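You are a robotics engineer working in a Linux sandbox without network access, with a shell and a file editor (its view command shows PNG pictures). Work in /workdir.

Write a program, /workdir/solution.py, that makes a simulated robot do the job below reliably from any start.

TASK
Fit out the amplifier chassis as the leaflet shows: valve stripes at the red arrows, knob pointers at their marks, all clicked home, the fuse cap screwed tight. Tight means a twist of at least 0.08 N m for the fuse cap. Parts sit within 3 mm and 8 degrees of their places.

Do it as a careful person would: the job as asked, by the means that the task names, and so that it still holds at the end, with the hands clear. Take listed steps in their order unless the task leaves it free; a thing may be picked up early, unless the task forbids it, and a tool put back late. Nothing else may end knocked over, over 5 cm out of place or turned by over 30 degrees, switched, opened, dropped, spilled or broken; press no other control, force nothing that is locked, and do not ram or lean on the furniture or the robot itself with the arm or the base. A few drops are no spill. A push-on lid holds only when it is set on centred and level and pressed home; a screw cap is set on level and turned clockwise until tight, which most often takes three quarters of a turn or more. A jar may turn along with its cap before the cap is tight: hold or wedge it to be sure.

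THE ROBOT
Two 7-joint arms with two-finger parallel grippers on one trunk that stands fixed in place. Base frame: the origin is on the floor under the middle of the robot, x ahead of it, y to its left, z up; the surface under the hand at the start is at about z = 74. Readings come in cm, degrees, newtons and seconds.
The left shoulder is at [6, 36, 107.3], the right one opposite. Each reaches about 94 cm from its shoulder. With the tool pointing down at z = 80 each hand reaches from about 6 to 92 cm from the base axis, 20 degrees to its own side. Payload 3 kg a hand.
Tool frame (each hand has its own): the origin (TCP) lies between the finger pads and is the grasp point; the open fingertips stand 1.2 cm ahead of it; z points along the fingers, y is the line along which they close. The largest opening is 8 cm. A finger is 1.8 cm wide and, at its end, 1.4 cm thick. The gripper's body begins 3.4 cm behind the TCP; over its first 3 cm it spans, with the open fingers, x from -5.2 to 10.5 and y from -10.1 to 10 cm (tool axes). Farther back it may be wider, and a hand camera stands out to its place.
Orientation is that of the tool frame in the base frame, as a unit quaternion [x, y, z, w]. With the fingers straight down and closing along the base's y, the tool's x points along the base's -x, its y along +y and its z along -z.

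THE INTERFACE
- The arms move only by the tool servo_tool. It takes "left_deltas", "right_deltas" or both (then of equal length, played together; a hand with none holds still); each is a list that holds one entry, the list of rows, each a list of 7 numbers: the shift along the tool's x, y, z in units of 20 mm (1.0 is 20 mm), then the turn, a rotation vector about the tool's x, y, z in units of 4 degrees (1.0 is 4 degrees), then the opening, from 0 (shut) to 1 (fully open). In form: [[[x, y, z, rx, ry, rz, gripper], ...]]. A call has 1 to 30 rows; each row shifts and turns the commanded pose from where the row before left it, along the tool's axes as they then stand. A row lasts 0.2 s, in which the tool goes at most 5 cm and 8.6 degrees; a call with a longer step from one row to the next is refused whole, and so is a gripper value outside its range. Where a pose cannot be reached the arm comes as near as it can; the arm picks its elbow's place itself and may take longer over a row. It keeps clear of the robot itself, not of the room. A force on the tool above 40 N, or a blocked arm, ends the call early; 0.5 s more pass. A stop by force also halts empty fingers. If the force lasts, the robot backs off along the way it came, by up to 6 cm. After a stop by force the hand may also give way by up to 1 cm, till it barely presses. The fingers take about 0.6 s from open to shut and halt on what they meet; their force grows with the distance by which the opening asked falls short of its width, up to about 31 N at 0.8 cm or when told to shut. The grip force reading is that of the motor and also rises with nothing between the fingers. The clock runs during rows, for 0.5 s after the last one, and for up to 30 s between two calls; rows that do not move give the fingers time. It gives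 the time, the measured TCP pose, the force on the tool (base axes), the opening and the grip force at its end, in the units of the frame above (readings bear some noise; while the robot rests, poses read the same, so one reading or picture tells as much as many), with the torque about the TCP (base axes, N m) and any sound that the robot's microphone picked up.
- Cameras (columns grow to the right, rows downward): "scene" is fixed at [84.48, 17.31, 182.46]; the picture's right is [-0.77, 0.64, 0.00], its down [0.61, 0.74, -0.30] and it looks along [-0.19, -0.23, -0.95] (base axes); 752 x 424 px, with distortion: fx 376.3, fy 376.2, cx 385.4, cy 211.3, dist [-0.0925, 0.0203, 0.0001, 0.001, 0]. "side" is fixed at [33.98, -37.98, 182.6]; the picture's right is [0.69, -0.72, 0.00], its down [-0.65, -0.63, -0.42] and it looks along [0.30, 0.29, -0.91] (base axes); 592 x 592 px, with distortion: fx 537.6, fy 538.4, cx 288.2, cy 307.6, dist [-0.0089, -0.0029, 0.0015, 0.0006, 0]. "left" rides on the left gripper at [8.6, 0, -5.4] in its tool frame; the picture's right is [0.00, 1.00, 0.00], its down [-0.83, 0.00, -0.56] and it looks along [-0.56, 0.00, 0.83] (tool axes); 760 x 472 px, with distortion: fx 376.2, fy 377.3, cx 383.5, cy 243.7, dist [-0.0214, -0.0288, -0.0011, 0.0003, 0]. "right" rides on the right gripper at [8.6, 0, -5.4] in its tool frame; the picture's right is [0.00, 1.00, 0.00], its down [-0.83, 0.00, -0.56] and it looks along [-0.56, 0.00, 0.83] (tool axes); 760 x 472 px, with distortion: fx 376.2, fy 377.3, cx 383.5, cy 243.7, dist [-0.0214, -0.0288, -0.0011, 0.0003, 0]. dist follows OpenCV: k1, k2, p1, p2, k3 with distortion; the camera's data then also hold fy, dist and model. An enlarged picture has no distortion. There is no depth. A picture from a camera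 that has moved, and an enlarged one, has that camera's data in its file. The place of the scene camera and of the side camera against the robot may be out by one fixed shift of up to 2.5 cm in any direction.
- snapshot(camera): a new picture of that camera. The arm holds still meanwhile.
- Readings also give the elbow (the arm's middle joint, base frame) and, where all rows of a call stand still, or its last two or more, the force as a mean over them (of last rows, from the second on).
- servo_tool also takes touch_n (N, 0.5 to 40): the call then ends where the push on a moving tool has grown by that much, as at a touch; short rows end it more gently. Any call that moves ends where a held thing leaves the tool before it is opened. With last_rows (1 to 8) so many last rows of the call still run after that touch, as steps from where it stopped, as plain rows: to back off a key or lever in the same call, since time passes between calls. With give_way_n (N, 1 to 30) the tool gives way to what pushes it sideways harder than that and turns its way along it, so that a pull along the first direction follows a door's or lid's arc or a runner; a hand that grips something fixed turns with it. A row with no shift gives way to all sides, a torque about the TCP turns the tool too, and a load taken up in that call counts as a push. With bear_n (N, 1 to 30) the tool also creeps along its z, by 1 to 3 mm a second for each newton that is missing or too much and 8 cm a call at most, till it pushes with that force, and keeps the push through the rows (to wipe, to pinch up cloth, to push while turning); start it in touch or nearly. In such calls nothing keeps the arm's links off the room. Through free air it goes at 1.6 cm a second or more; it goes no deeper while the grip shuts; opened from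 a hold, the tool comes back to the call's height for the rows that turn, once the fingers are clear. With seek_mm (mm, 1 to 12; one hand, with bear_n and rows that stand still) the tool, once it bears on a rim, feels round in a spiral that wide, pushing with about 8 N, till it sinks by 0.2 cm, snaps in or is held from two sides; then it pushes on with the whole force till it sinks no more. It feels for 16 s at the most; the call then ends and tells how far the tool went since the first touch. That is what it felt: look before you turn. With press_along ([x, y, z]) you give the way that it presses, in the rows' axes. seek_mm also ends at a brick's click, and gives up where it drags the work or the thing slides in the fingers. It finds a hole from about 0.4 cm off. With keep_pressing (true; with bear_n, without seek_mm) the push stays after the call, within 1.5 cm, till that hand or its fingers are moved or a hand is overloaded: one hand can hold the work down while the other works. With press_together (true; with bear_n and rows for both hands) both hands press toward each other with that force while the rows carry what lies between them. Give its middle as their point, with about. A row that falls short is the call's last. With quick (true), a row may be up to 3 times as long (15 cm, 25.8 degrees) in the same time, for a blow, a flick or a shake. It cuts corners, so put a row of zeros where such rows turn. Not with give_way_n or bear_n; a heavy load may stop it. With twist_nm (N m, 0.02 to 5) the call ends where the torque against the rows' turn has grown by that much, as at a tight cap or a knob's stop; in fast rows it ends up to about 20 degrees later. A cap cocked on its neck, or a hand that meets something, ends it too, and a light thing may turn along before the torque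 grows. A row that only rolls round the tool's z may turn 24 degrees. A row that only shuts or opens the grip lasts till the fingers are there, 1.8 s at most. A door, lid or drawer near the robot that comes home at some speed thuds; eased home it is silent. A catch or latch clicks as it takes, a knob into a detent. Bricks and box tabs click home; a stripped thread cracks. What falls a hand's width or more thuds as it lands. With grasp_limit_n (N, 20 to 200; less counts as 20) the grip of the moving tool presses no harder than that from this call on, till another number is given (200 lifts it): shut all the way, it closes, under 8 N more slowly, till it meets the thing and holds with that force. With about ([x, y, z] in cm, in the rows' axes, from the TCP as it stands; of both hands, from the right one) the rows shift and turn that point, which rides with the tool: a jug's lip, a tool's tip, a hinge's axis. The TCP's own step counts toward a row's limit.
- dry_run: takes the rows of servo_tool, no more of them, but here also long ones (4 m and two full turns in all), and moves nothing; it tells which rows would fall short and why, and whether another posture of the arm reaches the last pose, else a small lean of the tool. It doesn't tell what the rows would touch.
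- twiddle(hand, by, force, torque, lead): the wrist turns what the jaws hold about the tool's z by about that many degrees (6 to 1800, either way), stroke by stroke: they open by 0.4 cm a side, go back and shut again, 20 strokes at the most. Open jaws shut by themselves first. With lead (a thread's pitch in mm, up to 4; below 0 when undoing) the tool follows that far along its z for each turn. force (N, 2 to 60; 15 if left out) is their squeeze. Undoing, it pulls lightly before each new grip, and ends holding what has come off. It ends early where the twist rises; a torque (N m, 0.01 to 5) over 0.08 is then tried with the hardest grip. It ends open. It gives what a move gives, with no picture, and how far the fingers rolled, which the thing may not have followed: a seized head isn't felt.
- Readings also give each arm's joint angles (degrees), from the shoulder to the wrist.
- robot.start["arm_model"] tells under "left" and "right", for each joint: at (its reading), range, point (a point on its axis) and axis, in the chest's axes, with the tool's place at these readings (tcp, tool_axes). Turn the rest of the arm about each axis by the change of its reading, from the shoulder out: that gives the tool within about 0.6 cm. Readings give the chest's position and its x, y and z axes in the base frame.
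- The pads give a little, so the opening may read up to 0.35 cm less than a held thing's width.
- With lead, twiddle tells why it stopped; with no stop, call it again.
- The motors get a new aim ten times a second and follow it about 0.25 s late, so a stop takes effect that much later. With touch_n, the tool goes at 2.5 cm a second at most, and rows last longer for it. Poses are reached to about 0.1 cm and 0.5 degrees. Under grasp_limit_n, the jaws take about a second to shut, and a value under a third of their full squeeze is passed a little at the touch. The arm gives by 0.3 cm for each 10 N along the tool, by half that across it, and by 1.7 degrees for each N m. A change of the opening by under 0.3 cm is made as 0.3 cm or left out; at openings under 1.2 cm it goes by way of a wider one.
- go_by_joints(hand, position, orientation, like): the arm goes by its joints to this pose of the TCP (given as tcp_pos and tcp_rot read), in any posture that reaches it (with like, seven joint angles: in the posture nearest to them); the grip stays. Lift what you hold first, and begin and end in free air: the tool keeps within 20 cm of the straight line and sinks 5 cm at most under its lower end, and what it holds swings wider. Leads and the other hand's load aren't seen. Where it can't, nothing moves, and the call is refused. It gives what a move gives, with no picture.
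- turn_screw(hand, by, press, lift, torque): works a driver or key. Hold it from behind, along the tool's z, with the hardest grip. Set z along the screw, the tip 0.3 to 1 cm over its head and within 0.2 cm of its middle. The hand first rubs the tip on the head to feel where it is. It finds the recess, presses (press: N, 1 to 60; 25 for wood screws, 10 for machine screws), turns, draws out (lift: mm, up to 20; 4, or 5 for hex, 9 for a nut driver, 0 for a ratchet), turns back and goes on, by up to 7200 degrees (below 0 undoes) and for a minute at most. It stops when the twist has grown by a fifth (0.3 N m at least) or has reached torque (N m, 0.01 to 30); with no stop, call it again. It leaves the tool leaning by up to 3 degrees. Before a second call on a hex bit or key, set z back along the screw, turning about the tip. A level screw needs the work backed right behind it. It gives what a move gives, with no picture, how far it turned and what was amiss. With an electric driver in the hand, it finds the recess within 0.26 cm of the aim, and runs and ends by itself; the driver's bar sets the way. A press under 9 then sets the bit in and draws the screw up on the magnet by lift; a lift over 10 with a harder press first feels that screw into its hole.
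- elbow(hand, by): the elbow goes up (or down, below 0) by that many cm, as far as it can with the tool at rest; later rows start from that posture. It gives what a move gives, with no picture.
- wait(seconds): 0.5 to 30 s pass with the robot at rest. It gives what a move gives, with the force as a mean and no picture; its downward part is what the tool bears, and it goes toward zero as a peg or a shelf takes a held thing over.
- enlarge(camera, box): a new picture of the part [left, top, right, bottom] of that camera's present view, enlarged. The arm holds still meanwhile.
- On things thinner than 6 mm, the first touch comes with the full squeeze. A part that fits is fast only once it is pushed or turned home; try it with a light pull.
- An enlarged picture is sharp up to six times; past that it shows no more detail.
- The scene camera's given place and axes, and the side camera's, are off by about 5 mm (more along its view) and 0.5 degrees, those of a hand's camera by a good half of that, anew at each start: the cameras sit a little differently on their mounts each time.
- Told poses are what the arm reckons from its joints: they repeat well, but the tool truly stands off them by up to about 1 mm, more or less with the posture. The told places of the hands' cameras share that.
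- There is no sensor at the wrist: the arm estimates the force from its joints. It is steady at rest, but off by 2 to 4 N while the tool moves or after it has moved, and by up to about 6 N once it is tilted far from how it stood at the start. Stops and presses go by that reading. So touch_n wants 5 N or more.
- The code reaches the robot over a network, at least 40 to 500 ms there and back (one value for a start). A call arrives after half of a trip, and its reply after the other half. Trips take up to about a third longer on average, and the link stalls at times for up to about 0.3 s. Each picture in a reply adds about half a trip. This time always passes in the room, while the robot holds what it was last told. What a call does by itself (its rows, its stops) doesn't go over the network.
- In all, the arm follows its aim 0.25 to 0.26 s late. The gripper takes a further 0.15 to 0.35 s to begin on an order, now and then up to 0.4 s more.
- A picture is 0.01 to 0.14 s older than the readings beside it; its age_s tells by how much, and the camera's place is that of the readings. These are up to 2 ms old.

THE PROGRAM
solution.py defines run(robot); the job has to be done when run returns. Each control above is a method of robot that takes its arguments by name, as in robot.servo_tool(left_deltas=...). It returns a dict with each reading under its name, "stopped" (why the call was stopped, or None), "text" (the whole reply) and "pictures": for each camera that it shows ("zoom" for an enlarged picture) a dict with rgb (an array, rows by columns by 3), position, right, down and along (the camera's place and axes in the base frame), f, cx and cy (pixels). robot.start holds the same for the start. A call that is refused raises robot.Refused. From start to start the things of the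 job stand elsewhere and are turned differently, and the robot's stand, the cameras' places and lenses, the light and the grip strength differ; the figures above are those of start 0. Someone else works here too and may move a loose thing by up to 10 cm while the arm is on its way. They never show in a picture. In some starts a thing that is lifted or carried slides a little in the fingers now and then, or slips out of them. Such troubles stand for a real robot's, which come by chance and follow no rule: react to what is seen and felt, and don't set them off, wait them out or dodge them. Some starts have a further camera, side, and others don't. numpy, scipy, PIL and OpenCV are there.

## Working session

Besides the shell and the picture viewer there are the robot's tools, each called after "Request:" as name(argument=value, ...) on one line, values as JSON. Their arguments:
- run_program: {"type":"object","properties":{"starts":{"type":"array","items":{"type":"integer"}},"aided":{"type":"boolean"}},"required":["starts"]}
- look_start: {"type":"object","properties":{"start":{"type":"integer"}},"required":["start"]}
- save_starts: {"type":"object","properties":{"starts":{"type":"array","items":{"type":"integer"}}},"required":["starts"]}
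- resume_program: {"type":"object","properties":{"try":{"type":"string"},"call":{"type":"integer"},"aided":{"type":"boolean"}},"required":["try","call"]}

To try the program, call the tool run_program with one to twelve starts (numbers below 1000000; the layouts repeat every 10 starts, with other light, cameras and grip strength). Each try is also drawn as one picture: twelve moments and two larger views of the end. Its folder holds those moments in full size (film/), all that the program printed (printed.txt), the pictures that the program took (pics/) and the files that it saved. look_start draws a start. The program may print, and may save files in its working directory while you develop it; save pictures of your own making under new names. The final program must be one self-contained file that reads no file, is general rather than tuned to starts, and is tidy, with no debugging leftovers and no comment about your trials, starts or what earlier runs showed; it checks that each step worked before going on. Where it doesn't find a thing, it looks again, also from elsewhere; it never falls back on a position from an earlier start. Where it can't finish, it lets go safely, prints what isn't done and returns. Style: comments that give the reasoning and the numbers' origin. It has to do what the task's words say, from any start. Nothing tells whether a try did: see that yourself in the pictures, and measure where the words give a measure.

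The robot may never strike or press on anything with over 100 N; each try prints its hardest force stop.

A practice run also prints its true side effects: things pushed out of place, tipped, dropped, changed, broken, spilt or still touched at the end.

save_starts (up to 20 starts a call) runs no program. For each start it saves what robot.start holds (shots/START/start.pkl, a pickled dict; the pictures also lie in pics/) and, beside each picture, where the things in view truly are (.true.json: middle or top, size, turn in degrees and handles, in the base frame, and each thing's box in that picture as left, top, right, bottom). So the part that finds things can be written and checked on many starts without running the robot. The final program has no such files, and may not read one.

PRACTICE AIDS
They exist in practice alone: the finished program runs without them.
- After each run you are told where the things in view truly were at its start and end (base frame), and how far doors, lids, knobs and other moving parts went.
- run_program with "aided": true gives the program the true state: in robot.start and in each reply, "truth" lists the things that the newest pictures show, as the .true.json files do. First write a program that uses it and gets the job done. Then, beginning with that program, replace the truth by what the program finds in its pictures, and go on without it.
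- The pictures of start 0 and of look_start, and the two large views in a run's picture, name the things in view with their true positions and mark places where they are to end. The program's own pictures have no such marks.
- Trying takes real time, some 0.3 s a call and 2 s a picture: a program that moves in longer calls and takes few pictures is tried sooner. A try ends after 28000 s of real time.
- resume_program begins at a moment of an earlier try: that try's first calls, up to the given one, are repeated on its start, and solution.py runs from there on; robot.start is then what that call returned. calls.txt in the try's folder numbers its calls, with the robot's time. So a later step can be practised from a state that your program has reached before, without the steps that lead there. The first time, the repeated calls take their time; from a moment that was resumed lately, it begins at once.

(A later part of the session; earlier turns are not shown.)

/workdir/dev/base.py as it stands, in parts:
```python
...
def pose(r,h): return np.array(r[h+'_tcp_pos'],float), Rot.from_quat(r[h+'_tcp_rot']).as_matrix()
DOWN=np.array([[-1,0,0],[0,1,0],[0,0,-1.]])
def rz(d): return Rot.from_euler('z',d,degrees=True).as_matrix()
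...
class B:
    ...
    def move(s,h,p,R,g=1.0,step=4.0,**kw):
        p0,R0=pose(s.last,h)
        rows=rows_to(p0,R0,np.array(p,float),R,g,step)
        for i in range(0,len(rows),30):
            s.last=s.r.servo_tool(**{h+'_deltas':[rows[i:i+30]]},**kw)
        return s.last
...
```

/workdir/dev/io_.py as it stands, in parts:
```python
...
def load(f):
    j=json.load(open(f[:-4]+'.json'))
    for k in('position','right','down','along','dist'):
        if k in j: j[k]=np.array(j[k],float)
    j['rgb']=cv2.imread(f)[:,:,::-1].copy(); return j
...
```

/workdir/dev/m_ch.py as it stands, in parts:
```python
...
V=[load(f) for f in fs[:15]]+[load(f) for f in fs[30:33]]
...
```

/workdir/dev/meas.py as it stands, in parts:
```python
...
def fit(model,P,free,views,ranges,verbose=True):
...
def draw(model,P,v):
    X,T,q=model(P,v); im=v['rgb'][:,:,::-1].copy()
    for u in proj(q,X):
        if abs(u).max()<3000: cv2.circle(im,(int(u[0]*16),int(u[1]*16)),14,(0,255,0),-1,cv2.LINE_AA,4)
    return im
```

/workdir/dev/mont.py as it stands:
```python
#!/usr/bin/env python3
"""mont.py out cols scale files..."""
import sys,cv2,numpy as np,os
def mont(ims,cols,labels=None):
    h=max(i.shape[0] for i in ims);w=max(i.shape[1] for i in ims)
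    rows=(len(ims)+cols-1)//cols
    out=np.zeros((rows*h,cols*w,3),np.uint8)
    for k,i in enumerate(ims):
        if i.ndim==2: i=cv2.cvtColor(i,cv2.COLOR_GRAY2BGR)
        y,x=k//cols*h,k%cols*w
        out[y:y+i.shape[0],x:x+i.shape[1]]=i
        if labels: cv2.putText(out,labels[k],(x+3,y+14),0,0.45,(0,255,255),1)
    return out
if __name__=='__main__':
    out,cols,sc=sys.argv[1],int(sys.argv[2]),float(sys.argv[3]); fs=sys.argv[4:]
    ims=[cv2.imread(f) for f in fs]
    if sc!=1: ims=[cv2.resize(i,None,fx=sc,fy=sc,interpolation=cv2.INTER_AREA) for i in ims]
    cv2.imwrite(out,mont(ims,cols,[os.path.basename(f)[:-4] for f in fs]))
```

View /workdir/pics/a.png

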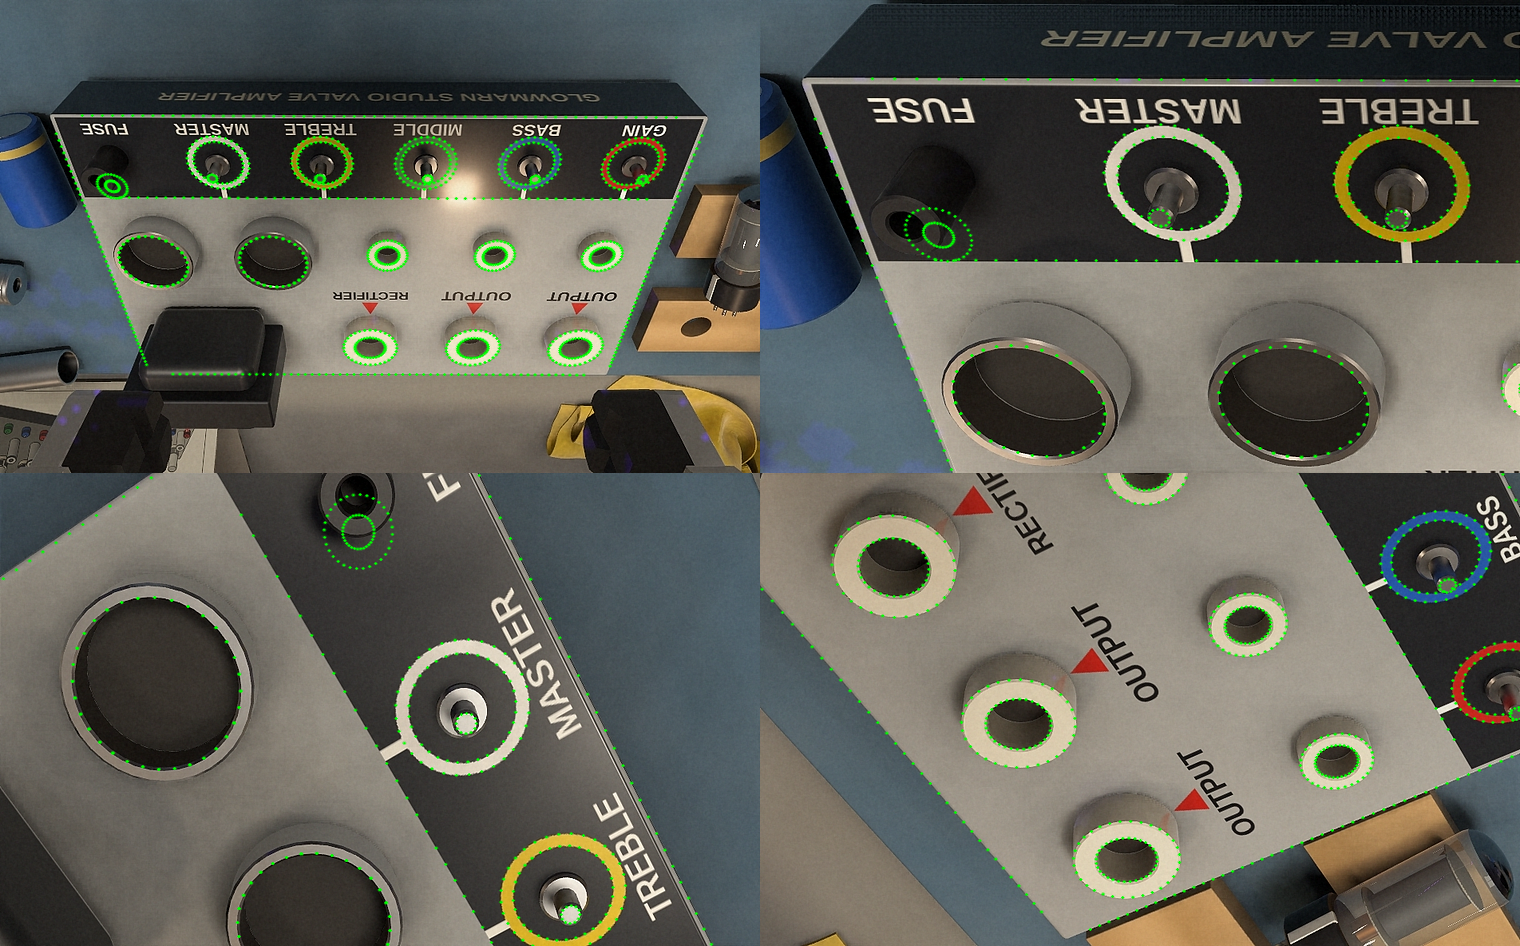

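```bash
cd /workdir/dev; cat > m_ch2.py <<'E'
exec(open('m_ch.py').read().split("cam=[h+")[0])
cam=[h+str(k) for h in 'rl' for k in range(6)]
P=pickle.load(open('ch.pkl','rb'))
for k in P:
    if k[0]=='d': P[k]=0
P.update(z=79.0,r2=-0.6,l2=0.0,fx=-7.4,fy=-13.5,fh=1.8,fro=0.8,fri=0.4,cro=2.15,pp=0)
_m=model
def model(P,v):
    X,T,q=_m(P,v); q['cx']=v['cx']+P['pp'];q['cy']=v['cy']+P['pp']; return X,T,q
lvl=2
g=[k for k in P if k[0] in 'kbscf']+['hx','hy','ph','pr']
P=fit(model,P,cam+['z'],V,[0.3,0.2])
P=fit(model,P,cam+['z','pp']+g,V,[0.2,0.12,0.08,0.08])
print({k:round(float(v),3) for k,v in P.items() if k[0]!='d'})
P['z']=78.8
P=fit(model,P,cam+g,V,[0.25,0.12,0.08])
print({k:round(float(v),3) for k,v in P.items() if k[0]!='d'})
P=fit(model,P,['pp']+[k for k in g if k not in('kx','ky','kd')]+[k for k in P if k[0]=='d'],V,[0.1,0.06,0.05])
print({k:round(float(v),3) for k,v in P.items()})
pickle.dump(P,open('/workdir/dev/ch2.pkl','wb'))
from mont import mont
cv2.imwrite('/workdir/pics/a.png',mont([draw(model,P,V[i]) for i in (4,7)],2))
E
time python3 m_ch2.py
```

```text
0.3 med 0.0304 11493
0.2 med 0.0224 12239
0.2 med 0.015 12439
0.12 med 0.0127 11487
0.08 med 0.0102 10021
0.08 med 0.0099 10020
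{'z': 79.304, 'kx': -7.321, 'ky': 13.001, 'kd': 5.316, 'kro': 1.567, 'kri': 1.257, 'bx': 5.608, 'by': 12.492, 'bd': 6.521, 'bh': 1.264, 'bro': 1.691, 'bri': 0.969, 'sx': -1.811, 'sy': 12.493, 'sd': 6.017, 'sh': 0.859, 'sro': 1.112, 'sri': 0.657, 'cx': -1.806, 'cy': -5.856, 'cd': 6.623, 'ch': 1.485, 'cro': 2.09, 'cri': 1.859, 'fx': -7.336, 'fy': -13.41, 'fh': 1.837, 'fro': 0.801, 'fri': 0.371, 'hx': 9.988, 'hy': 15.944, 'st': -5.147, 'ph': 1.411, 'pr': 0.226, 'r0': -0.035, 'r1': 0.022, 'r2': -1.089, 'r3': 0.281, 'r4': -0.091, 'r5': -0.166, 'l0': -0.076, 'l1': -0.254, 'l2': -0.199, 'l3': -0.244, 'l4': -0.341, 'l5': 0.312, 'pp': -0.374}
0.25 med 0.0486 9906
0.12 med 0.0228 8832
0.08 med 0.0154 7783
{'z': 78.8, 'kx': -7.349, 'ky': 13.009, 'kd': 5.31, 'kro': 1.557, 'kri': 1.289, 'bx': 5.593, 'by': 12.492, 'bd': 6.522, 'bh': 1.648, 'bro': 1.687, 'bri': 0.968, 'sx': -1.823, 'sy': 12.488, 'sd': 6.014, 'sh': 1.244, 'sro': 1.108, 'sri': 0.656, 'cx': -1.811, 'cy': -5.845, 'cd': 6.632, 'ch': 1.765, 'cro': 2.089, 'cri': 1.864, 'fx': -7.348, 'fy': -13.509, 'fh': 1.669, 'fro': 0.805, 'fri': 0.273, 'hx': 10.033, 'hy': 16.128, 'st': -5.112, 'ph': 1.361, 'pr': 0.222, 'r0': -0.007, 'r1': -0.109, 'r2': -0.948, 'r3': 0.394, 'r4': -0.061, 'r5': -0.144, 'l0': 0.036, 'l1': -0.234, 'l2': -0.187, 'l3': -0.393, 'l4': -0.16, 'l5': 0.327, 'pp': -0.374}
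0.1 med 0.0125 9056
0.06 med 0.0095 8034
0.05 med 0.0088 8142
{'z': 78.8, 'kx': -7.349, 'ky': 13.009, 'kd': 5.31, 'kro': 1.569, 'kri': 1.272, 'bx': 5.62, 'by': 12.551, 'bd': 6.539, 'bh': 1.427, 'bro': 1.695, 'bri': 0.972, 'sx': -1.824, 'sy': 12.548, 'sd': 6.033, 'sh': 1.024, 'sro': 1.114, 'sri': 0.658, 'cx': -1.811, 'cy': -5.849, 'cd': 6.643, 'ch': 1.617, 'cro': 2.094, 'cri': 1.865, 'fx': -7.351, 'fy': -13.537, 'fh': 1.436, 'fro': 0.793, 'fri': 0.255, 'hx': 10.038, 'hy': 16.076, 'st': -5.147, 'ph': 1.189, 'pr': 0.196, 'r0': -0.007, 'r1': -0.109, 'r2': -0.948, 'r3': 0.394, 'r4': -0.061, 'r5': -0.144, 'l0': 0.036, 'l1': -0.234, 'l2': -0.187, 'l3': -0.393, 'l4': -0.16, 'l5': 0.327, 'd00': -0.005, 'd01': -0.014, 'd02': 0.108, 'd10': 0.075, 'd11': -0.015, 'd12': 0.152, 'd20': 0.027, 'd21': 0.014, 'd22': 0.118, 'd30': 0.07, 'd31': -0.07, 'd32': 0.057, 'd40': -0.002, 'd41': 0.017, 'd42': 0.107, 'd50': -0.03, 'd51': -0.048, 'd52': 0.199, 'd60': 0.023, 'd61': -0.113, 'd62': 0.215, 'd70': 0.001, 'd71': -0.011, 'd72': 0.169, 'pp': -0.287}
real	1m20.139s
user	1m30.540s
sys	0m0.203s
```

View /workdir/pics/a.png

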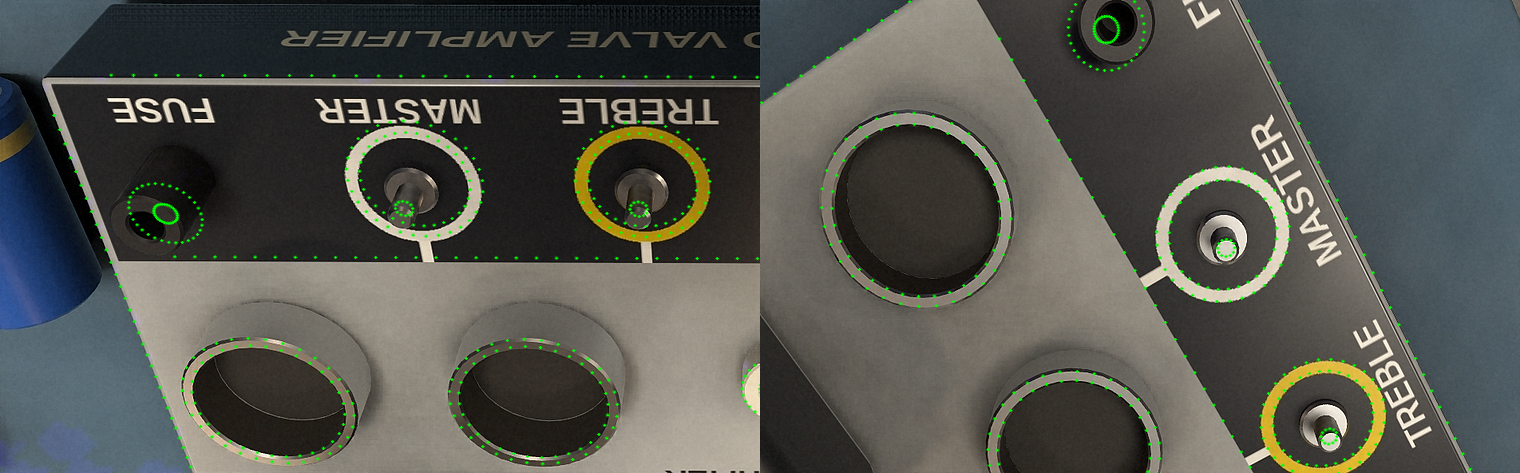

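```bash
cd /workdir/dev; cat > m_ch3.py <<'E'
exec(open('m_ch.py').read().split("cam=[h+")[0])
cam=[h+str(k) for h in 'rl' for k in range(6)]
P={'z': 79.304, 'kx': -7.321, 'ky': 13.001, 'kd': 5.316, 'kro': 1.567, 'kri': 1.257, 'bx': 5.608, 'by': 12.492, 'bd': 6.521, 'bh': 1.264, 'bro': 1.691, 'bri': 0.969, 'sx': -1.811, 'sy': 12.493, 'sd': 6.017, 'sh': 0.859, 'sro': 1.112, 'sri': 0.657, 'cx': -1.806, 'cy': -5.856, 'cd': 6.623, 'ch': 1.485, 'cro': 2.09, 'cri': 1.859, 'fx': -7.336, 'fy': -13.41, 'fh': 1.837, 'fro': 0.801, 'fri': 0.371, 'hx': 9.988, 'hy': 15.944, 'st': -5.147, 'ph': 1.411, 'pr': 0.226, 'r0': -0.035, 'r1': 0.022, 'r2': -1.089, 'r3': 0.281, 'r4': -0.091, 'r5': -0.166, 'l0': -0.076, 'l1': -0.254, 'l2': -0.199, 'l3': -0.244, 'l4': -0.341, 'l5': 0.312, 'pp': -0.374}
for i in range(8):
    for k in range(3): P[f'd{i}{k}']=0
for h in 'rl': P.update({'F'+h:0,'U'+h:0,'W'+h:0})
_m=model
def model(P,v):
    X,T,q=_m(P,v); h=v['h']; q['cx']=v['cx']+P['pp']+v['f']*P['U'+h]/376;q['cy']=v['cy']+P['pp']+v['f']*P['W'+h]/376; q['f']=v['f']*(1+P['F'+h]/100); return X,T,q
lvl=2
g=[k for k in P if k[0] in 'kbscf']+['hx','hy','ph','pr']
ex=[k for k in P if k[0] in 'FUW']
P=fit(model,P,cam+['z','pp']+g+ex,V,[0.12,0.08,0.08])
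print({k:round(float(v),3) for k,v in P.items() if k[0]!='d'})
P=fit(model,P,['pp']+ex+[k for k in cam if k[1] in '345']+[k for k in g if k not in('kx','ky','kd')]+[k for k in P if k[0]=='d'],V,[0.08,0.05])
print({k:round(float(v),3) for k,v in P.items()})
pickle.dump(P,open('/workdir/dev/ch3.pkl','wb'))
E
time python3 m_ch3.py
cd /workdir; python3 - <<'E'
import cv2,sys; sys.path.insert(0,'dev')
from mont import mont
import pickle
ims=[];L=[]
for s in (0,1,2,3,12,13):
    d=pickle.load(open(f'shots/{s}/start.pkl','rb'))
    for h in('left','right'):
        ims.append(d['pictures'][h]['rgb'][300:,130:630,::-1]);L.append(f'{s}{h}')
cv2.imwrite('pics/a.png',mont(ims,2,L))
E
```

```text
0.12 med 0.012 11493
0.08 med 0.0096 10047
0.08 med 0.0095 10023
{'z': 79.308, 'kx': -7.323, 'ky': 13.005, 'kd': 5.318, 'kro': 1.568, 'kri': 1.258, 'bx': 5.617, 'by': 12.507, 'bd': 6.531, 'bh': 1.26, 'bro': 1.692, 'bri': 0.971, 'sx': -1.81, 'sy': 12.503, 'sd': 6.022, 'sh': 0.858, 'sro': 1.113, 'sri': 0.658, 'cx': -1.807, 'cy': -5.857, 'cd': 6.617, 'ch': 1.493, 'cro': 2.088, 'cri': 1.858, 'fx': -7.333, 'fy': -13.401, 'fh': 1.919, 'fro': 0.812, 'fri': 0.361, 'hx': 9.991, 'hy': 15.959, 'st': -5.148, 'ph': 1.419, 'pr': 0.225, 'r0': 0.03, 'r1': 0.05, 'r2': -0.971, 'r3': 0.315, 'r4': -0.168, 'r5': -0.151, 'l0': 0.005, 'l1': -0.164, 'l2': -0.575, 'l3': 0.178, 'l4': -0.441, 'l5': 0.319, 'pp': -0.389, 'Fr': -0.41, 'Ur': 1.245, 'Wr': 0.525, 'Fl': 0.938, 'Ul': 1.64, 'Wl': 3.784}
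0.08 med 0.0085 10065
0.05 med 0.0072 10140
{'z': 79.308, 'kx': -7.323, 'ky': 13.005, 'kd': 5.318, 'kro': 1.568, 'kri': 1.259, 'bx': 5.64, 'by': 12.528, 'bd': 6.536, 'bh': 1.237, 'bro': 1.694, 'bri': 0.971, 'sx': -1.8, 'sy': 12.519, 'sd': 6.027, 'sh': 0.84, 'sro': 1.113, 'sri': 0.658, 'cx': -1.797, 'cy': -5.862, 'cd': 6.621, 'ch': 1.5, 'cro': 2.088, 'cri': 1.863, 'fx': -7.331, 'fy': -13.416, 'fh': 1.93, 'fro': 0.816, 'fri': 0.353, 'hx': 9.998, 'hy': 15.968, 'st': -5.145, 'ph': 1.42, 'pr': 0.226, 'r0': 0.03, 'r1': 0.05, 'r2': -0.971, 'r3': 0.471, 'r4': -0.088, 'r5': -0.137, 'l0': 0.005, 'l1': -0.164, 'l2': -0.575, 'l3': 0.173, 'l4': -0.2, 'l5': 0.359, 'pp': -0.329, 'd00': 0.001, 'd01': -0.019, 'd02': -0.282, 'd10': 0.122, 'd11': -0.018, 'd12': -0.226, 'd20': 0.05, 'd21': 0.056, 'd22': -0.276, 'd30': 0.042, 'd31': -0.09, 'd32': -0.266, 'd40': 0.005, 'd41': 0.066, 'd42': -0.262, 'd50': 0.005, 'd51': -0.095, 'd52': 0.032, 'd60': -0.046, 'd61': -0.149, 'd62': 0.035, 'd70': 0.032, 'd71': -0.038, 'd72': 0.042, 'Fr': 0.282, 'Ur': 0.887, 'Wr': 2.104, 'Fl': 0.793, 'Ul': 0.734, 'Wl': 3.505}
real	0m43.371s
user	0m49.515s
sys	0m0.156s
```

View /workdir/pics/a.png

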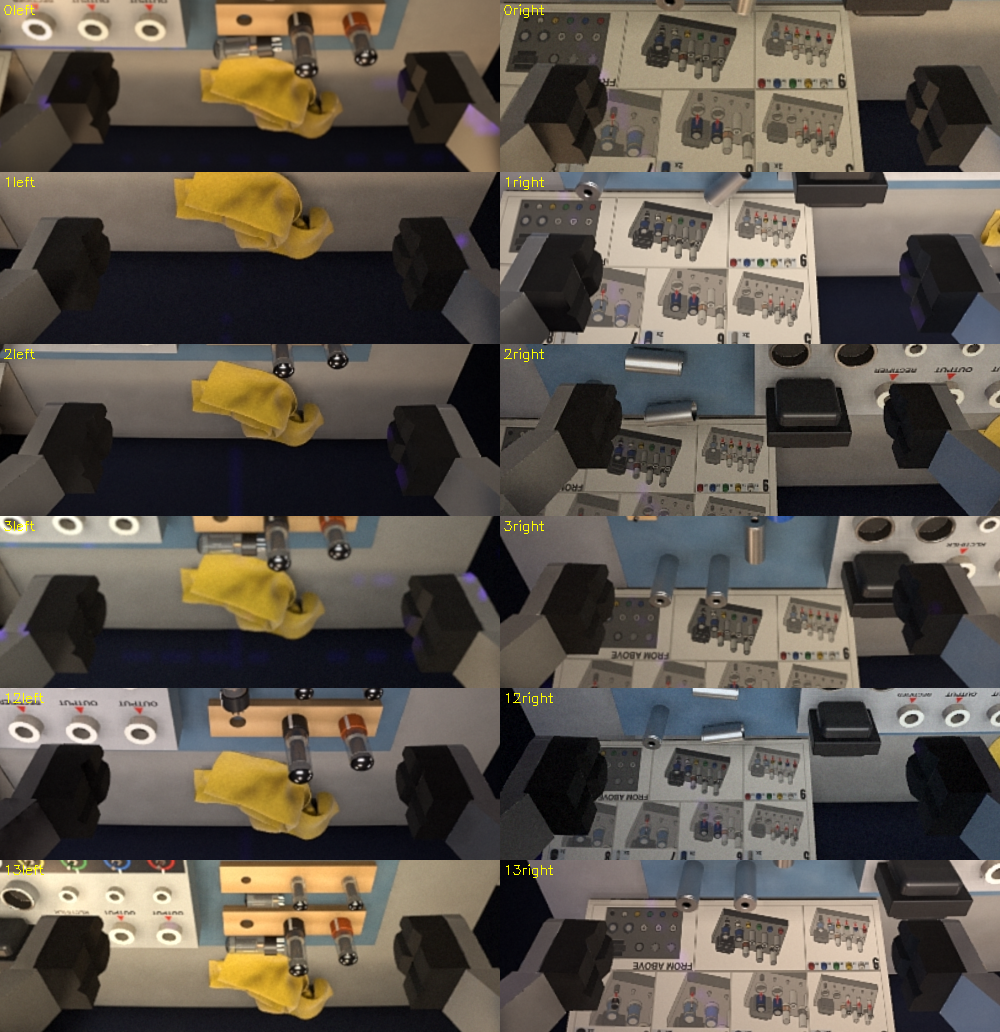

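```bash
cd /workdir; cat >> dev/base.py <<'E'
def rep(b,h,tag=''):
    r=b.last; extra=[l for l in r['text'].split('\n') if not l.startswith(('left_','right_','chest','clock','left joints','right joints'))]
    p,R=pose(r,h); yaw=np.degrees(np.arctan2(-R[1,0],-R[0,0]))
    print(f"{tag:10s} t={r['clock']} p={r[h+'_tcp_pos']} yaw={yaw:.1f} F={r[h+'_ft_force']} M={r[h+'_moment']} o={r[h+'_opening']} g={r[h+'_grip_force']}",extra or '')
def rows(b,h,rr,tag='',**kw):
    b.last=b.r.servo_tool(**{h+'_deltas':[[[float(v) for v in r] for r in rr]]},**kw); rep(b,h,tag); return b.last
def still(b,h,g,n=1,tag='',**kw): return rows(b,h,[[0]*6+[g]]*n,tag,**kw)
def mv(b,h,p,R,g,tag='',**kw):
    b.move(h,p,R,g,**kw); rep(b,h,tag)
def thing(b,name,near):
    c=[t for t in b.r.start['truth'] if name in t['name']]
    return min(c,key=lambda t:np.linalg.norm(np.array(t['centre'][:2])-near))
def pick(b,h,xy,z,yaw,w,up=94):
    R=rz(yaw)@DOWN
    b.move(h,[*xy,up],R,(w+1.5)/8); b.move(h,[*xy,z],R,(w+1.5)/8,step=2)
    still(b,h,0,1,'grip'); b.move(h,[*xy,up],R,0,step=2); rep(b,h,'lifted')
def release(b,h,w,up=94):
    still(b,h,(w+1.2)/8,1,'open'); p,R=pose(b.last,h); b.move(h,[p[0],p[1],up],R,(w+1.2)/8,step=2)
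E
cat > solution.py <<'E'
exec(open('/workdir/dev/base.py').read())
def run(robot):
    b=B(robot); h='left'; C=np.array([71.5,-11])
    b.move('right',[45,-45,110],DOWN)
    for src,yaw,z,sock,dy,dyaw in (([80,12],-20,82.4,[5.6,12.5],0,0),([80,19],25,82.4,[5.6,6],0,30),([80,26],35,80.8,[5.6,-0.5],0.25,0)):
        print('---',src)
        pick(b,h,src,z,yaw,2.8)
        t=C+sock+[0,dy]; R=rz(dyaw)@DOWN
        b.move(h,[*t,94],R,0); mv(b,h,[*t,z+6.2],R,0,'above')
        robot.snapshot(camera=h)
        mv(b,h,[*t,z+3.5],R,0,'touch',step=0.15,touch_n=5)
        still(b,h,0,4,'rest')
        if dy:
            still(b,h,0,5,'seek',bear_n=25,seek_mm=4)
        else:
            for f in (5,10,15,20,28): still(b,h,0,5,f'bear{f}',bear_n=f)
        if dyaw:
            for i in range(8): rows(b,h,[[0,0,0,0,0,0.25,0]]*5,'turn',bear_n=10)
            for f in (20,28): still(b,h,0,5,f'bear{f}',bear_n=f)
        robot.snapshot(camera=h)
        release(b,h,2.8)
    pick(b,h,[71,12],79.5,0,2)
    t=C+[-1.8,12.5]; b.move(h,[*t,94],DOWN,0); mv(b,h,[*t,85.2],DOWN,0,'above')
    robot.snapshot(camera=h)
    mv(b,h,[*t,82.5],DOWN,0,'touch',step=0.15,touch_n=5)
    for f in (5,10,15,20,28): still(b,h,0,5,f'bear{f}',bear_n=f)
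    release(b,h,2)
    robot.snapshot(camera=h)
E
```

```text
(no output)
```

Request:
run_program(starts=[7], aided=true)

```text
start 7: the program ran to its end; ended at 151 s after 78 calls; force stops 0; side effects: none; picture: runs/007_start7/film.png
truly, at the start (base frame, cm): amplifier chassis middle [71.5, -11.0, 80.1], turned -90.0 degrees; glass fuse middle [71.0, -50.0, 76.4], turned -90.0 degrees; small valve middle [71.0, 26.0, 78.1], turned -90.0 degrees; screening can middle [81.5, -34.0, 78.0], turned -90.0 degrees; small valve middle [71.0, 19.0, 78.1], turned -90.0 degrees; screening can middle [81.5, -41.0, 78.0], turned -90.0 degrees; small valve middle [71.0, 12.0, 78.1], turned -90.0 degrees; screening can middle [76.0, -35.3, 76.2], turned 30.0 degrees; output valve middle [80.0, 19.0, 79.7], turned -65.0 degrees; output valve middle [80.0, 12.0, 79.7], turned -110.0 degrees; rectifier valve middle [80.0, 26.0, 78.9], turned -55.0 degrees; filter capacitor middle [53.3, -36.4, 76.2], turned -136.0 degrees; filter capacitor middle [69.9, -44.4, 76.6], turned 90.0 degrees; red pointer knob middle [61.6, -43.8, 75.7], turned 175.0 degrees; blue pointer knob middle [59.6, 14.6, 75.7], turned -13.0 degrees; green pointer knob middle [60.0, 28.2, 75.7], turned -174.0 degrees
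truly, at the end (base frame, cm): amplifier chassis middle [71.5, -11.0, 80.1], turned -90.0 degrees; glass fuse middle [71.0, -50.0, 76.4], turned -90.0 degrees; small valve middle [71.0, 26.0, 78.1], turned -90.0 degrees; screening can middle [81.5, -34.0, 78.0], turned -90.0 degrees; small valve middle [71.0, 19.0, 78.1], turned -90.0 degrees; screening can middle [81.5, -41.0, 78.0], turned -90.0 degrees; small valve middle [69.8, 1.5, 82.5], turned -90.0 degrees; screening can middle [76.1, -35.3, 76.2], turned 30.0 degrees; output valve middle [107.3, -14.1, 75.5], turned -172.0 degrees; output valve middle [72.8, -3.9, 80.9], turned -17.0 degrees; rectifier valve middle [92.8, -7.2, 75.6], turned -94.0 degrees; filter capacitor middle [53.3, -36.4, 76.2], turned -136.0 degrees; filter capacitor middle [69.9, -44.4, 76.6], turned 90.0 degrees; red pointer knob middle [61.6, -43.8, 75.7], turned 175.0 degrees; blue pointer knob middle [59.6, 14.6, 75.7], turned -13.0 degrees; green pointer knob middle [60.0, 28.2, 75.7], turned -174.0 degrees
F=[-3.8, 1.2, 27.5] M=[0.09, 0.28, 0.04] o=2.73 g=29.8 
open       t=74.0 p=[76.67, -3.79, 87.81] yaw=-10.3 F=[-0.2, -0.3, 0.2] M=[0.07, 0.01, 0.06] o=4.03 g=0.1 
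--- [80, 26]
grip       t=82.0 p=[80.04, 26.11, 80.86] yaw=34.9 F=[0.0, 0.8, -1.3] M=[-0.1, -0.01, 0.06] o=2.73 g=29.9 
lifted     t=84.0 p=[79.91, 25.97, 93.93] yaw=34.9 F=[-0.1, 0.9, -0.9] M=[-0.09, 0.15, -0.06] o=2.73 g=29.8 
above      t=87.3 p=[77.82, -0.36, 93.91] yaw=10.6 F=[-1.1, 0.1, -1.8] M=[0.11, 0.0, -0.06] o=2.73 g=29.4 ['left hand out of reach, approached as far as the arm can: row 1 (row 1: the arm is stretched; short by 2.9 cm and 2.0 degrees)']
touch      t=101.3 p=[76.28, -4.69, 89.21] yaw=5.2 F=[-1.1, 0.9, -0.4] M=[-0.1, -0.08, -0.04] o=2.73 g=30.3 
rest       t=102.9 p=[76.28, -4.69, 89.19] yaw=5.2 F=[-1.0, 0.7, -0.5] M=[-0.09, -0.07, -0.05] o=2.73 g=30.5 
seek       t=121.7 p=[76.49, -4.66, 86.45] yaw=5.1 F=[-1.2, 1.7, 8.6] M=[-0.17, -0.01, -0.1] o=2.73 g=30.2 ['left hand out of reach, approached as far as the arm can: row 5 (row 5: the arm is stretched; short by 0.0 cm and 0.0 degrees)', 'the left tool went since the first touch: [0.11, 0.1, -0.01]']
open       t=123.4 p=[76.48, -4.66, 86.44] yaw=5.1 F=[-0.2, 1.1, 0.1] M=[-0.2, -0.08, -0.12] o=4.03 g=0.0 
grip       t=131.9 p=[70.88, 12.03, 79.51] yaw=0.2 F=[0.3, -0.2, -0.2] M=[0.13, -0.05, 0.06] o=1.97 g=29.8 
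lifted     t=134.1 p=[70.93, 11.99, 94.0] yaw=0.2 F=[-0.2, -0.3, -0.6] M=[0.09, 0.06, -0.15] o=1.97 g=30.2 
above      t=136.7 p=[69.7, 1.59, 85.17] yaw=-0.1 F=[0.3, 0.3, 0.2] M=[0.09, 0.15, -0.11] o=1.97 g=29.5 
touch      t=138.8 p=[69.65, 1.51, 84.62] yaw=0.3 F=[-1.0, 0.6, 0.5] M=[0.01, 0.16, -0.1] o=1.97 g=30.0 ["stopped in row 6 (left hand): the force on the tool changed by as much as was asked; the commanded pose now lies on the row's line, as far along as the tool got"]
bear5      t=140.4 p=[69.66, 1.51, 84.46] yaw=0.3 F=[-2.1, 1.2, 4.2] M=[0.05, 0.17, -0.1] o=1.97 g=29.9 
bear10     t=142.1 p=[69.67, 1.52, 84.39] yaw=0.3 F=[-4.0, 2.4, 9.5] M=[0.07, 0.27, -0.06] o=1.97 g=29.6 
bear15     t=143.7 p=[69.69, 1.51, 84.19] yaw=0.3 F=[-5.9, 3.8, 14.7] M=[0.1, 0.31, -0.04] o=1.97 g=30.1 
bear20     t=145.3 p=[69.73, 1.48, 83.8] yaw=0.2 F=[-5.2, 3.3, 15.6] M=[-0.01, 0.08, -0.06] o=1.97 g=30.1 ['heard: snap']
bear28     t=147.0 p=[69.83, 1.46, 83.78] yaw=0.2 F=[-10.0, 6.0, 28.5] M=[0.09, 0.16, -0.01] o=1.97 g=30.2 
open       t=149.1 p=[69.83, 1.48, 83.79] yaw=0.3 F=[-0.9, 1.4, -0.2] M=[-0.05, 0.0, -0.03] o=3.16 g=0.1
```

```bash
cd /workdir; head -32 runs/007_start7/printed.txt | cut -c1-260; d=runs/007_start7/pics; dev/mont.py pics/m.png 2 1 $(ls $d/*left.png | sed -n '2,3p;8,9p')
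```

```text
--- [80, 12]
grip       t=6.8 p=[80.11, 11.91, 82.48] yaw=-19.9 F=[-1.2, -0.1, -0.6] M=[0.01, 0.01, 0.0] o=2.73 g=29.7 
lifted     t=8.7 p=[79.97, 12.01, 93.97] yaw=-19.9 F=[-0.6, 0.6, -2.9] M=[0.04, 0.0, 0.01] o=2.73 g=30.4 
above      t=11.0 p=[77.17, 1.55, 88.74] yaw=0.1 F=[-1.5, 1.1, -0.8] M=[-0.13, -0.16, -0.11] o=2.73 g=29.7 
touch      t=13.7 p=[77.19, 1.5, 87.8] yaw=0.1 F=[0.5, 1.0, -0.8] M=[-0.12, 0.05, -0.11] o=2.73 g=29.9 ["stopped in row 9 (left hand): the force on the tool changed by as much as was asked; the commanded pose now lies on the row's line, as far along as the too
rest       t=15.2 p=[77.19, 1.51, 87.9] yaw=0.0 F=[1.9, -0.6, -0.6] M=[-0.19, -0.13, -0.18] o=2.73 g=29.8 
bear5      t=16.8 p=[77.19, 1.52, 87.8] yaw=0.0 F=[0.6, -0.1, 4.4] M=[-0.14, -0.07, -0.15] o=2.73 g=30.2 
bear10     t=18.4 p=[77.17, 1.52, 87.53] yaw=-0.0 F=[-0.9, 0.4, 8.6] M=[-0.08, 0.04, -0.16] o=2.73 g=29.6 
bear15     t=20.1 p=[77.21, 1.49, 87.42] yaw=-0.0 F=[-2.4, 1.1, 14.1] M=[0.0, 0.17, -0.14] o=2.73 g=29.9 
bear20     t=21.7 p=[77.28, 1.51, 86.95] yaw=-0.0 F=[-0.8, 0.4, 13.2] M=[-0.06, 0.22, 0.05] o=2.75 g=29.6 ['heard: snap']
bear28     t=23.3 p=[77.29, 1.51, 86.95] yaw=0.1 F=[-4.6, 3.0, 28.0] M=[0.08, 0.27, -0.03] o=2.73 g=29.7 
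open       t=25.6 p=[77.29, 1.52, 86.93] yaw=0.1 F=[0.1, 0.6, -0.5] M=[0.02, 0.1, 0.0] o=4.03 g=0.0 
--- [80, 19]
grip       t=31.8 p=[80.1, 19.02, 82.4] yaw=24.8 F=[-0.9, 0.8, -0.8] M=[0.05, -0.07, 0.03] o=2.73 g=30.0 
lifted     t=33.6 p=[80.0, 18.95, 93.97] yaw=25.2 F=[0.3, -0.4, -2.2] M=[0.15, 0.19, -0.11] o=2.73 g=30.1 
above      t=36.5 p=[77.27, -1.27, 93.08] yaw=29.3 F=[-0.9, 0.3, -1.6] M=[-0.04, -0.02, -0.06] o=2.73 g=30.0 ['left hand out of reach, approached as far as the arm can: row 1 (row 1: the arm is stretched; short by 2.3 cm and 0.0 degrees)']
touch      t=46.0 p=[76.53, -3.6, 88.31] yaw=29.8 F=[-1.0, -0.4, -0.4] M=[0.13, -0.06, -0.09] o=2.73 g=30.5 ['left hand out of reach, approached as far as the arm can: row 10 (row 10: the arm is stretched; short by 0.3 cm and 0.0 degrees)']
rest       t=47.5 p=[76.54, -3.6, 88.3] yaw=29.8 F=[-0.9, -0.2, -0.5] M=[0.11, -0.06, -0.07] o=2.73 g=30.2 
bear5      t=49.1 p=[76.52, -3.65, 87.96] yaw=29.8 F=[-1.2, -0.4, 3.9] M=[0.14, 0.0, -0.03] o=2.73 g=30.0 
bear10     t=50.8 p=[76.52, -3.65, 87.96] yaw=29.8 F=[-2.1, 0.4, 9.4] M=[0.18, 0.09, -0.04] o=2.73 g=29.8 
bear15     t=52.4 p=[76.53, -3.64, 87.96] yaw=29.8 F=[-2.9, 1.0, 15.0] M=[0.22, 0.19, -0.04] o=2.73 g=29.7 
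bear20     t=54.0 p=[76.54, -3.62, 87.96] yaw=29.8 F=[-3.3, 1.7, 19.2] M=[0.21, 0.25, -0.03] o=2.73 g=29.8 
bear28     t=55.7 p=[76.62, -3.63, 87.95] yaw=29.8 F=[-4.9, 4.0, 26.9] M=[0.33, 0.28, -0.02] o=2.73 g=29.6 
turn       t=57.3 p=[76.64, -3.75, 87.96] yaw=24.6 F=[0.0, 0.3, 9.0] M=[0.01, -0.03, -0.05] o=2.73 g=29.6 
turn       t=59.0 p=[76.63, -3.75, 87.95] yaw=19.9 F=[-0.1, 0.4, 10.2] M=[-0.05, 0.05, 0.01] o=2.73 g=30.2 
turn       t=60.6 p=[76.6, -3.78, 87.95] yaw=14.9 F=[0.5, -0.4, 8.3] M=[-0.2, 0.03, 0.01] o=2.73 g=30.1 
turn       t=62.2 p=[76.59, -3.79, 87.95] yaw=9.6 F=[0.4, -0.8, 9.6] M=[-0.06, 0.02, 0.04] o=2.73 g=30.3 
turn       t=63.9 p=[76.59, -3.78, 87.95] yaw=4.7 F=[0.5, 0.4, 10.2] M=[-0.1, 0.19, -0.07] o=2.73 g=30.4 
turn       t=65.5 p=[76.59, -3.77, 87.95] yaw=-0.1 F=[0.6, 0.1, 9.8] M=[-0.12, 0.21, -0.07] o=2.73 g=30.1 
turn       t=67.1 p=[76.6, -3.77, 87.94] yaw=-5.2 F=[-0.5, -0.8, 9.6] M=[-0.07, 0.26, -0.06] o=2.73 g=29.9 
turn       t=68.8 p=[76.6, -3.76, 87.94] yaw=-10.3 F=[-0.6, -1.6, 9.6] M=[-0.14, 0.21, 0.02] o=2.73 g=29.8 
bear20     t=70.5 p=[76.6, -3.77, 87.94] yaw=-10.3 F=[-0.8, 0.2, 19.2] M=[-0.05, 0.3, 0.01] o=2.73 g=30.2 
```

View /workdir/pics/m.png

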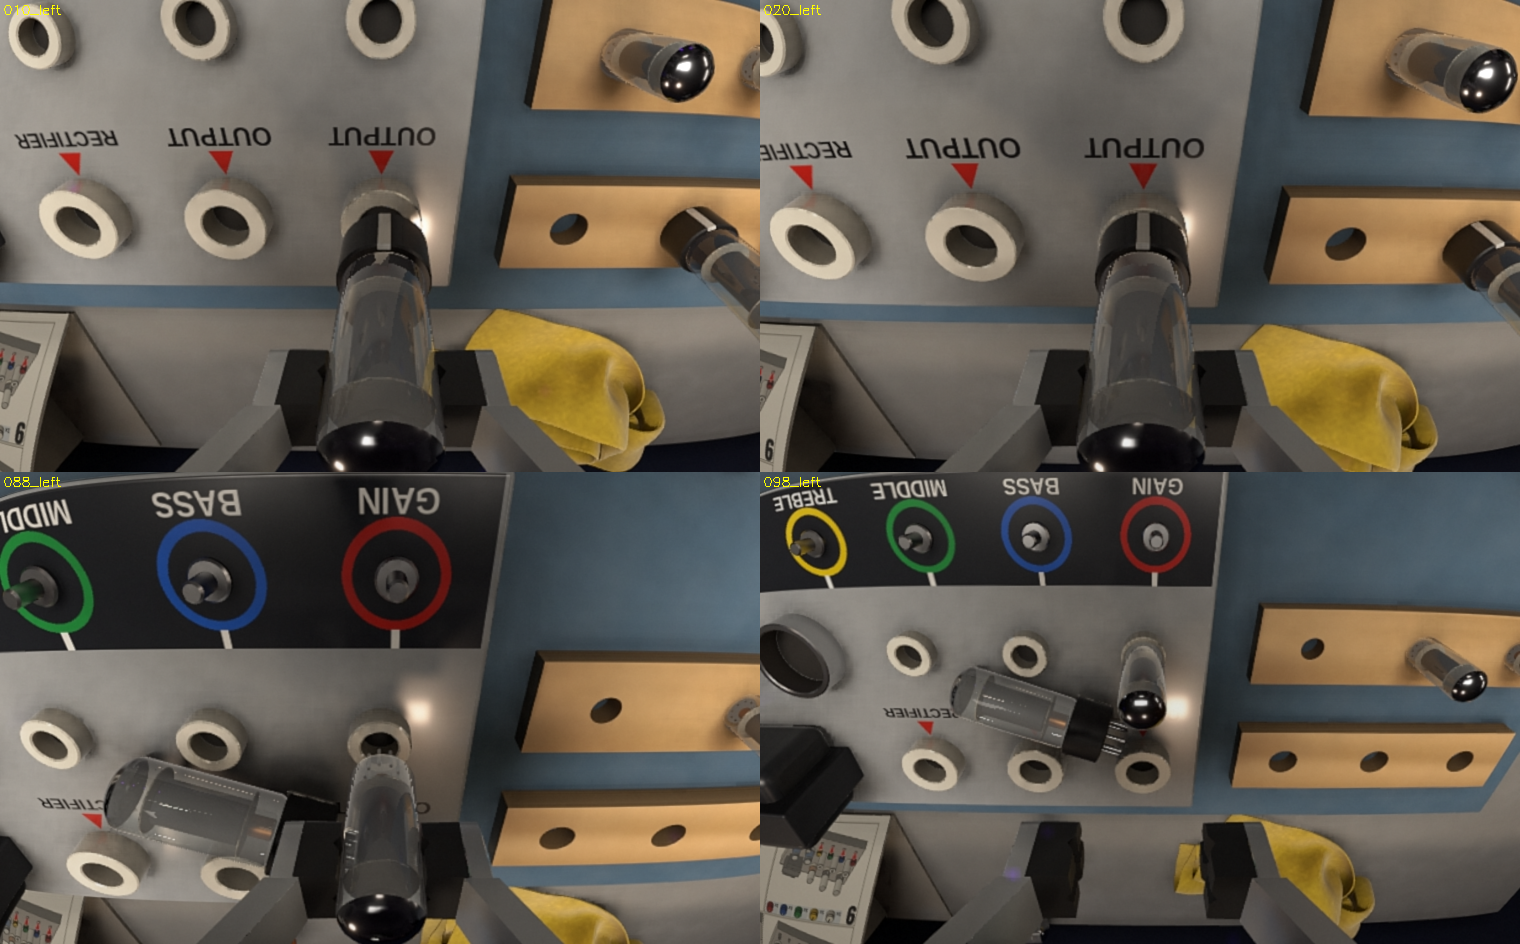

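```bash
cd /workdir; python3 - <<'E'
import pickle,numpy as np,cv2
d=pickle.load(open('shots/0/start.pkl','rb')); p=d['pictures']['right']
def back(p,u,v,z):
    K=np.array([[p['f'],0,p['cx']],[0,p['fy'],p['cy']],[0,0,1]])
    x,y=cv2.undistortPoints(np.array([[[u,v]]],float),K,p['dist'])[0,0]
    r=x*p['right']+y*p['down']+p['along']; return p['position']+r*(z-p['position'][2])/r[2]
print(back(p,92,143,75),back(p,221,17,75.7),back(p,405,90,75.7))
E
cat > solution.py <<'E'
exec(open('/workdir/dev/base.py').read())
def run(robot):
    b=B(robot); h='left'; C=np.array([66.5,-1])
    b.move('right',[45,-45,110],DOWN)
    print('--- valve, wrong yaw')
    z=82.4; pick(b,h,[75,29],z,25,2.8,up=98); t=C+[5.6,6]; R=rz(25)@DOWN
    b.move(h,[*t,98],R,0); mv(b,h,[*t,z+6.0],R,0,'above')
    still(b,h,0,10,'bear10',bear_n=10); still(b,h,0,10,'bear25',bear_n=25)
    for i in range(6): rows(b,h,[[0,0,0,0,0,0.25,0]]*5,'turn',bear_n=25)
    release(b,h,2.8,98)
    print('--- rectifier, 2.5 mm off, seek')
    z=80.8; pick(b,h,[75,36],z,35,2.8,up=98); t=C+[5.6,-0.5+0.25]; R=DOWN
    b.move(h,[*t,98],R,0); mv(b,h,[*t,z+6.0],R,0,'above')
    still(b,h,0,5,'seek',bear_n=25,seek_mm=4)
    release(b,h,2.8,98)
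    print('--- small, 1.5 mm off, no seek')
    z=79.5; pick(b,h,[66,29],z,0,2,up=95); t=C+[-1.8,0.5+0.15]
    b.move(h,[*t,95],R,0); mv(b,h,[*t,85.2],R,0,'above')
    still(b,h,0,10,'bear10',bear_n=10); still(b,h,0,10,'bear25',bear_n=25)
    release(b,h,2,98)
    print('--- small, stood on the table')
    pick(b,h,[66,36],z,0,2,up=90); t=[44,20]
    b.move(h,[*t,90],R,0); mv(b,h,[*t,78.6],R,0,'above'); mv(b,h,[*t,77.5],R,0,'touch',step=0.1,touch_n=5)
    release(b,h,2,98)
    b.move(h,[45,45,110],DOWN); h='right'
    print('--- can')
    z=79.8; b.move(h,[76.5,-31,98],R,1); pick(b,h,[76.5,-31],z,0,2.8,up=95); t=C+[-1.8,0.5]
    b.move(h,[*t,95],R,0); mv(b,h,[*t,91],R,0,'above'); robot.snapshot(camera=h)
    mv(b,h,[*t,83],R,0,'touch',step=0.3,touch_n=5)
    for f in (5,10,15,20,28): still(b,h,0,5,f'bear{f}',bear_n=f)
    release(b,h,2.8,98)
    print('--- capacitor')
    z=79.2; pick(b,h,[66.5,-24.5],z,0,3.5,up=92); t=C+[-1.8,-12.45]
    b.move(h,[*t,92],R,0); mv(b,h,[*t,85.8],R,0,'above'); robot.snapshot(camera=h)
    mv(b,h,[*t,83],R,0,'touch',step=0.15,touch_n=5)
    for f in (5,10,15,20,28): still(b,h,0,5,f'bear{f}',bear_n=f)
    release(b,h,3.5,92)
    print('--- fuse')
    z=77.9; pick(b,h,[66,-40],z,0,0.6,up=88); t=C+[-7.3,-13.4]
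    b.move(h,[t[0],-30,88],R,0);b.move(h,[*t,88],R,0); mv(b,h,[*t,85],R,0,'above'); robot.enlarge(camera=h,box=[230,260,530,446])
    mv(b,h,[*t,82.4],R,0,'touch',step=0.15,touch_n=5)
    for f in (5,10): still(b,h,0,5,f'bear{f}',bear_n=f)
    release(b,h,0.6,86); robot.enlarge(camera=h,box=[230,230,530,416])
    b.move(h,[*t,94],R,1)
    print('--- red knob')
    z=76.2; b.move(h,[53.6,-35,94],R,1); pick(b,h,[53.6,-35],z,50,2.3,up=90); t=C+[-7.3,13]
    b.move(h,[t[0]-6,t[1],90],R,0); b.move(h,[*t,90],R,0); mv(b,h,[*t,83],R,0,'above'); robot.snapshot(camera=h)
    mv(b,h,[*t,80.5],R,0,'touch',step=0.15,touch_n=5)
    for f in (5,10,15,20,28): still(b,h,0,5,f'bear{f}',bear_n=f)
    release(b,h,2.3,92); robot.snapshot(camera=h)
E
```

```text
[ 63.1718841  -49.80692517  75.        ] [ 53.41281547 -35.08586898  75.7       ] [ 58.74434457 -21.15755887  75.7       ]
```

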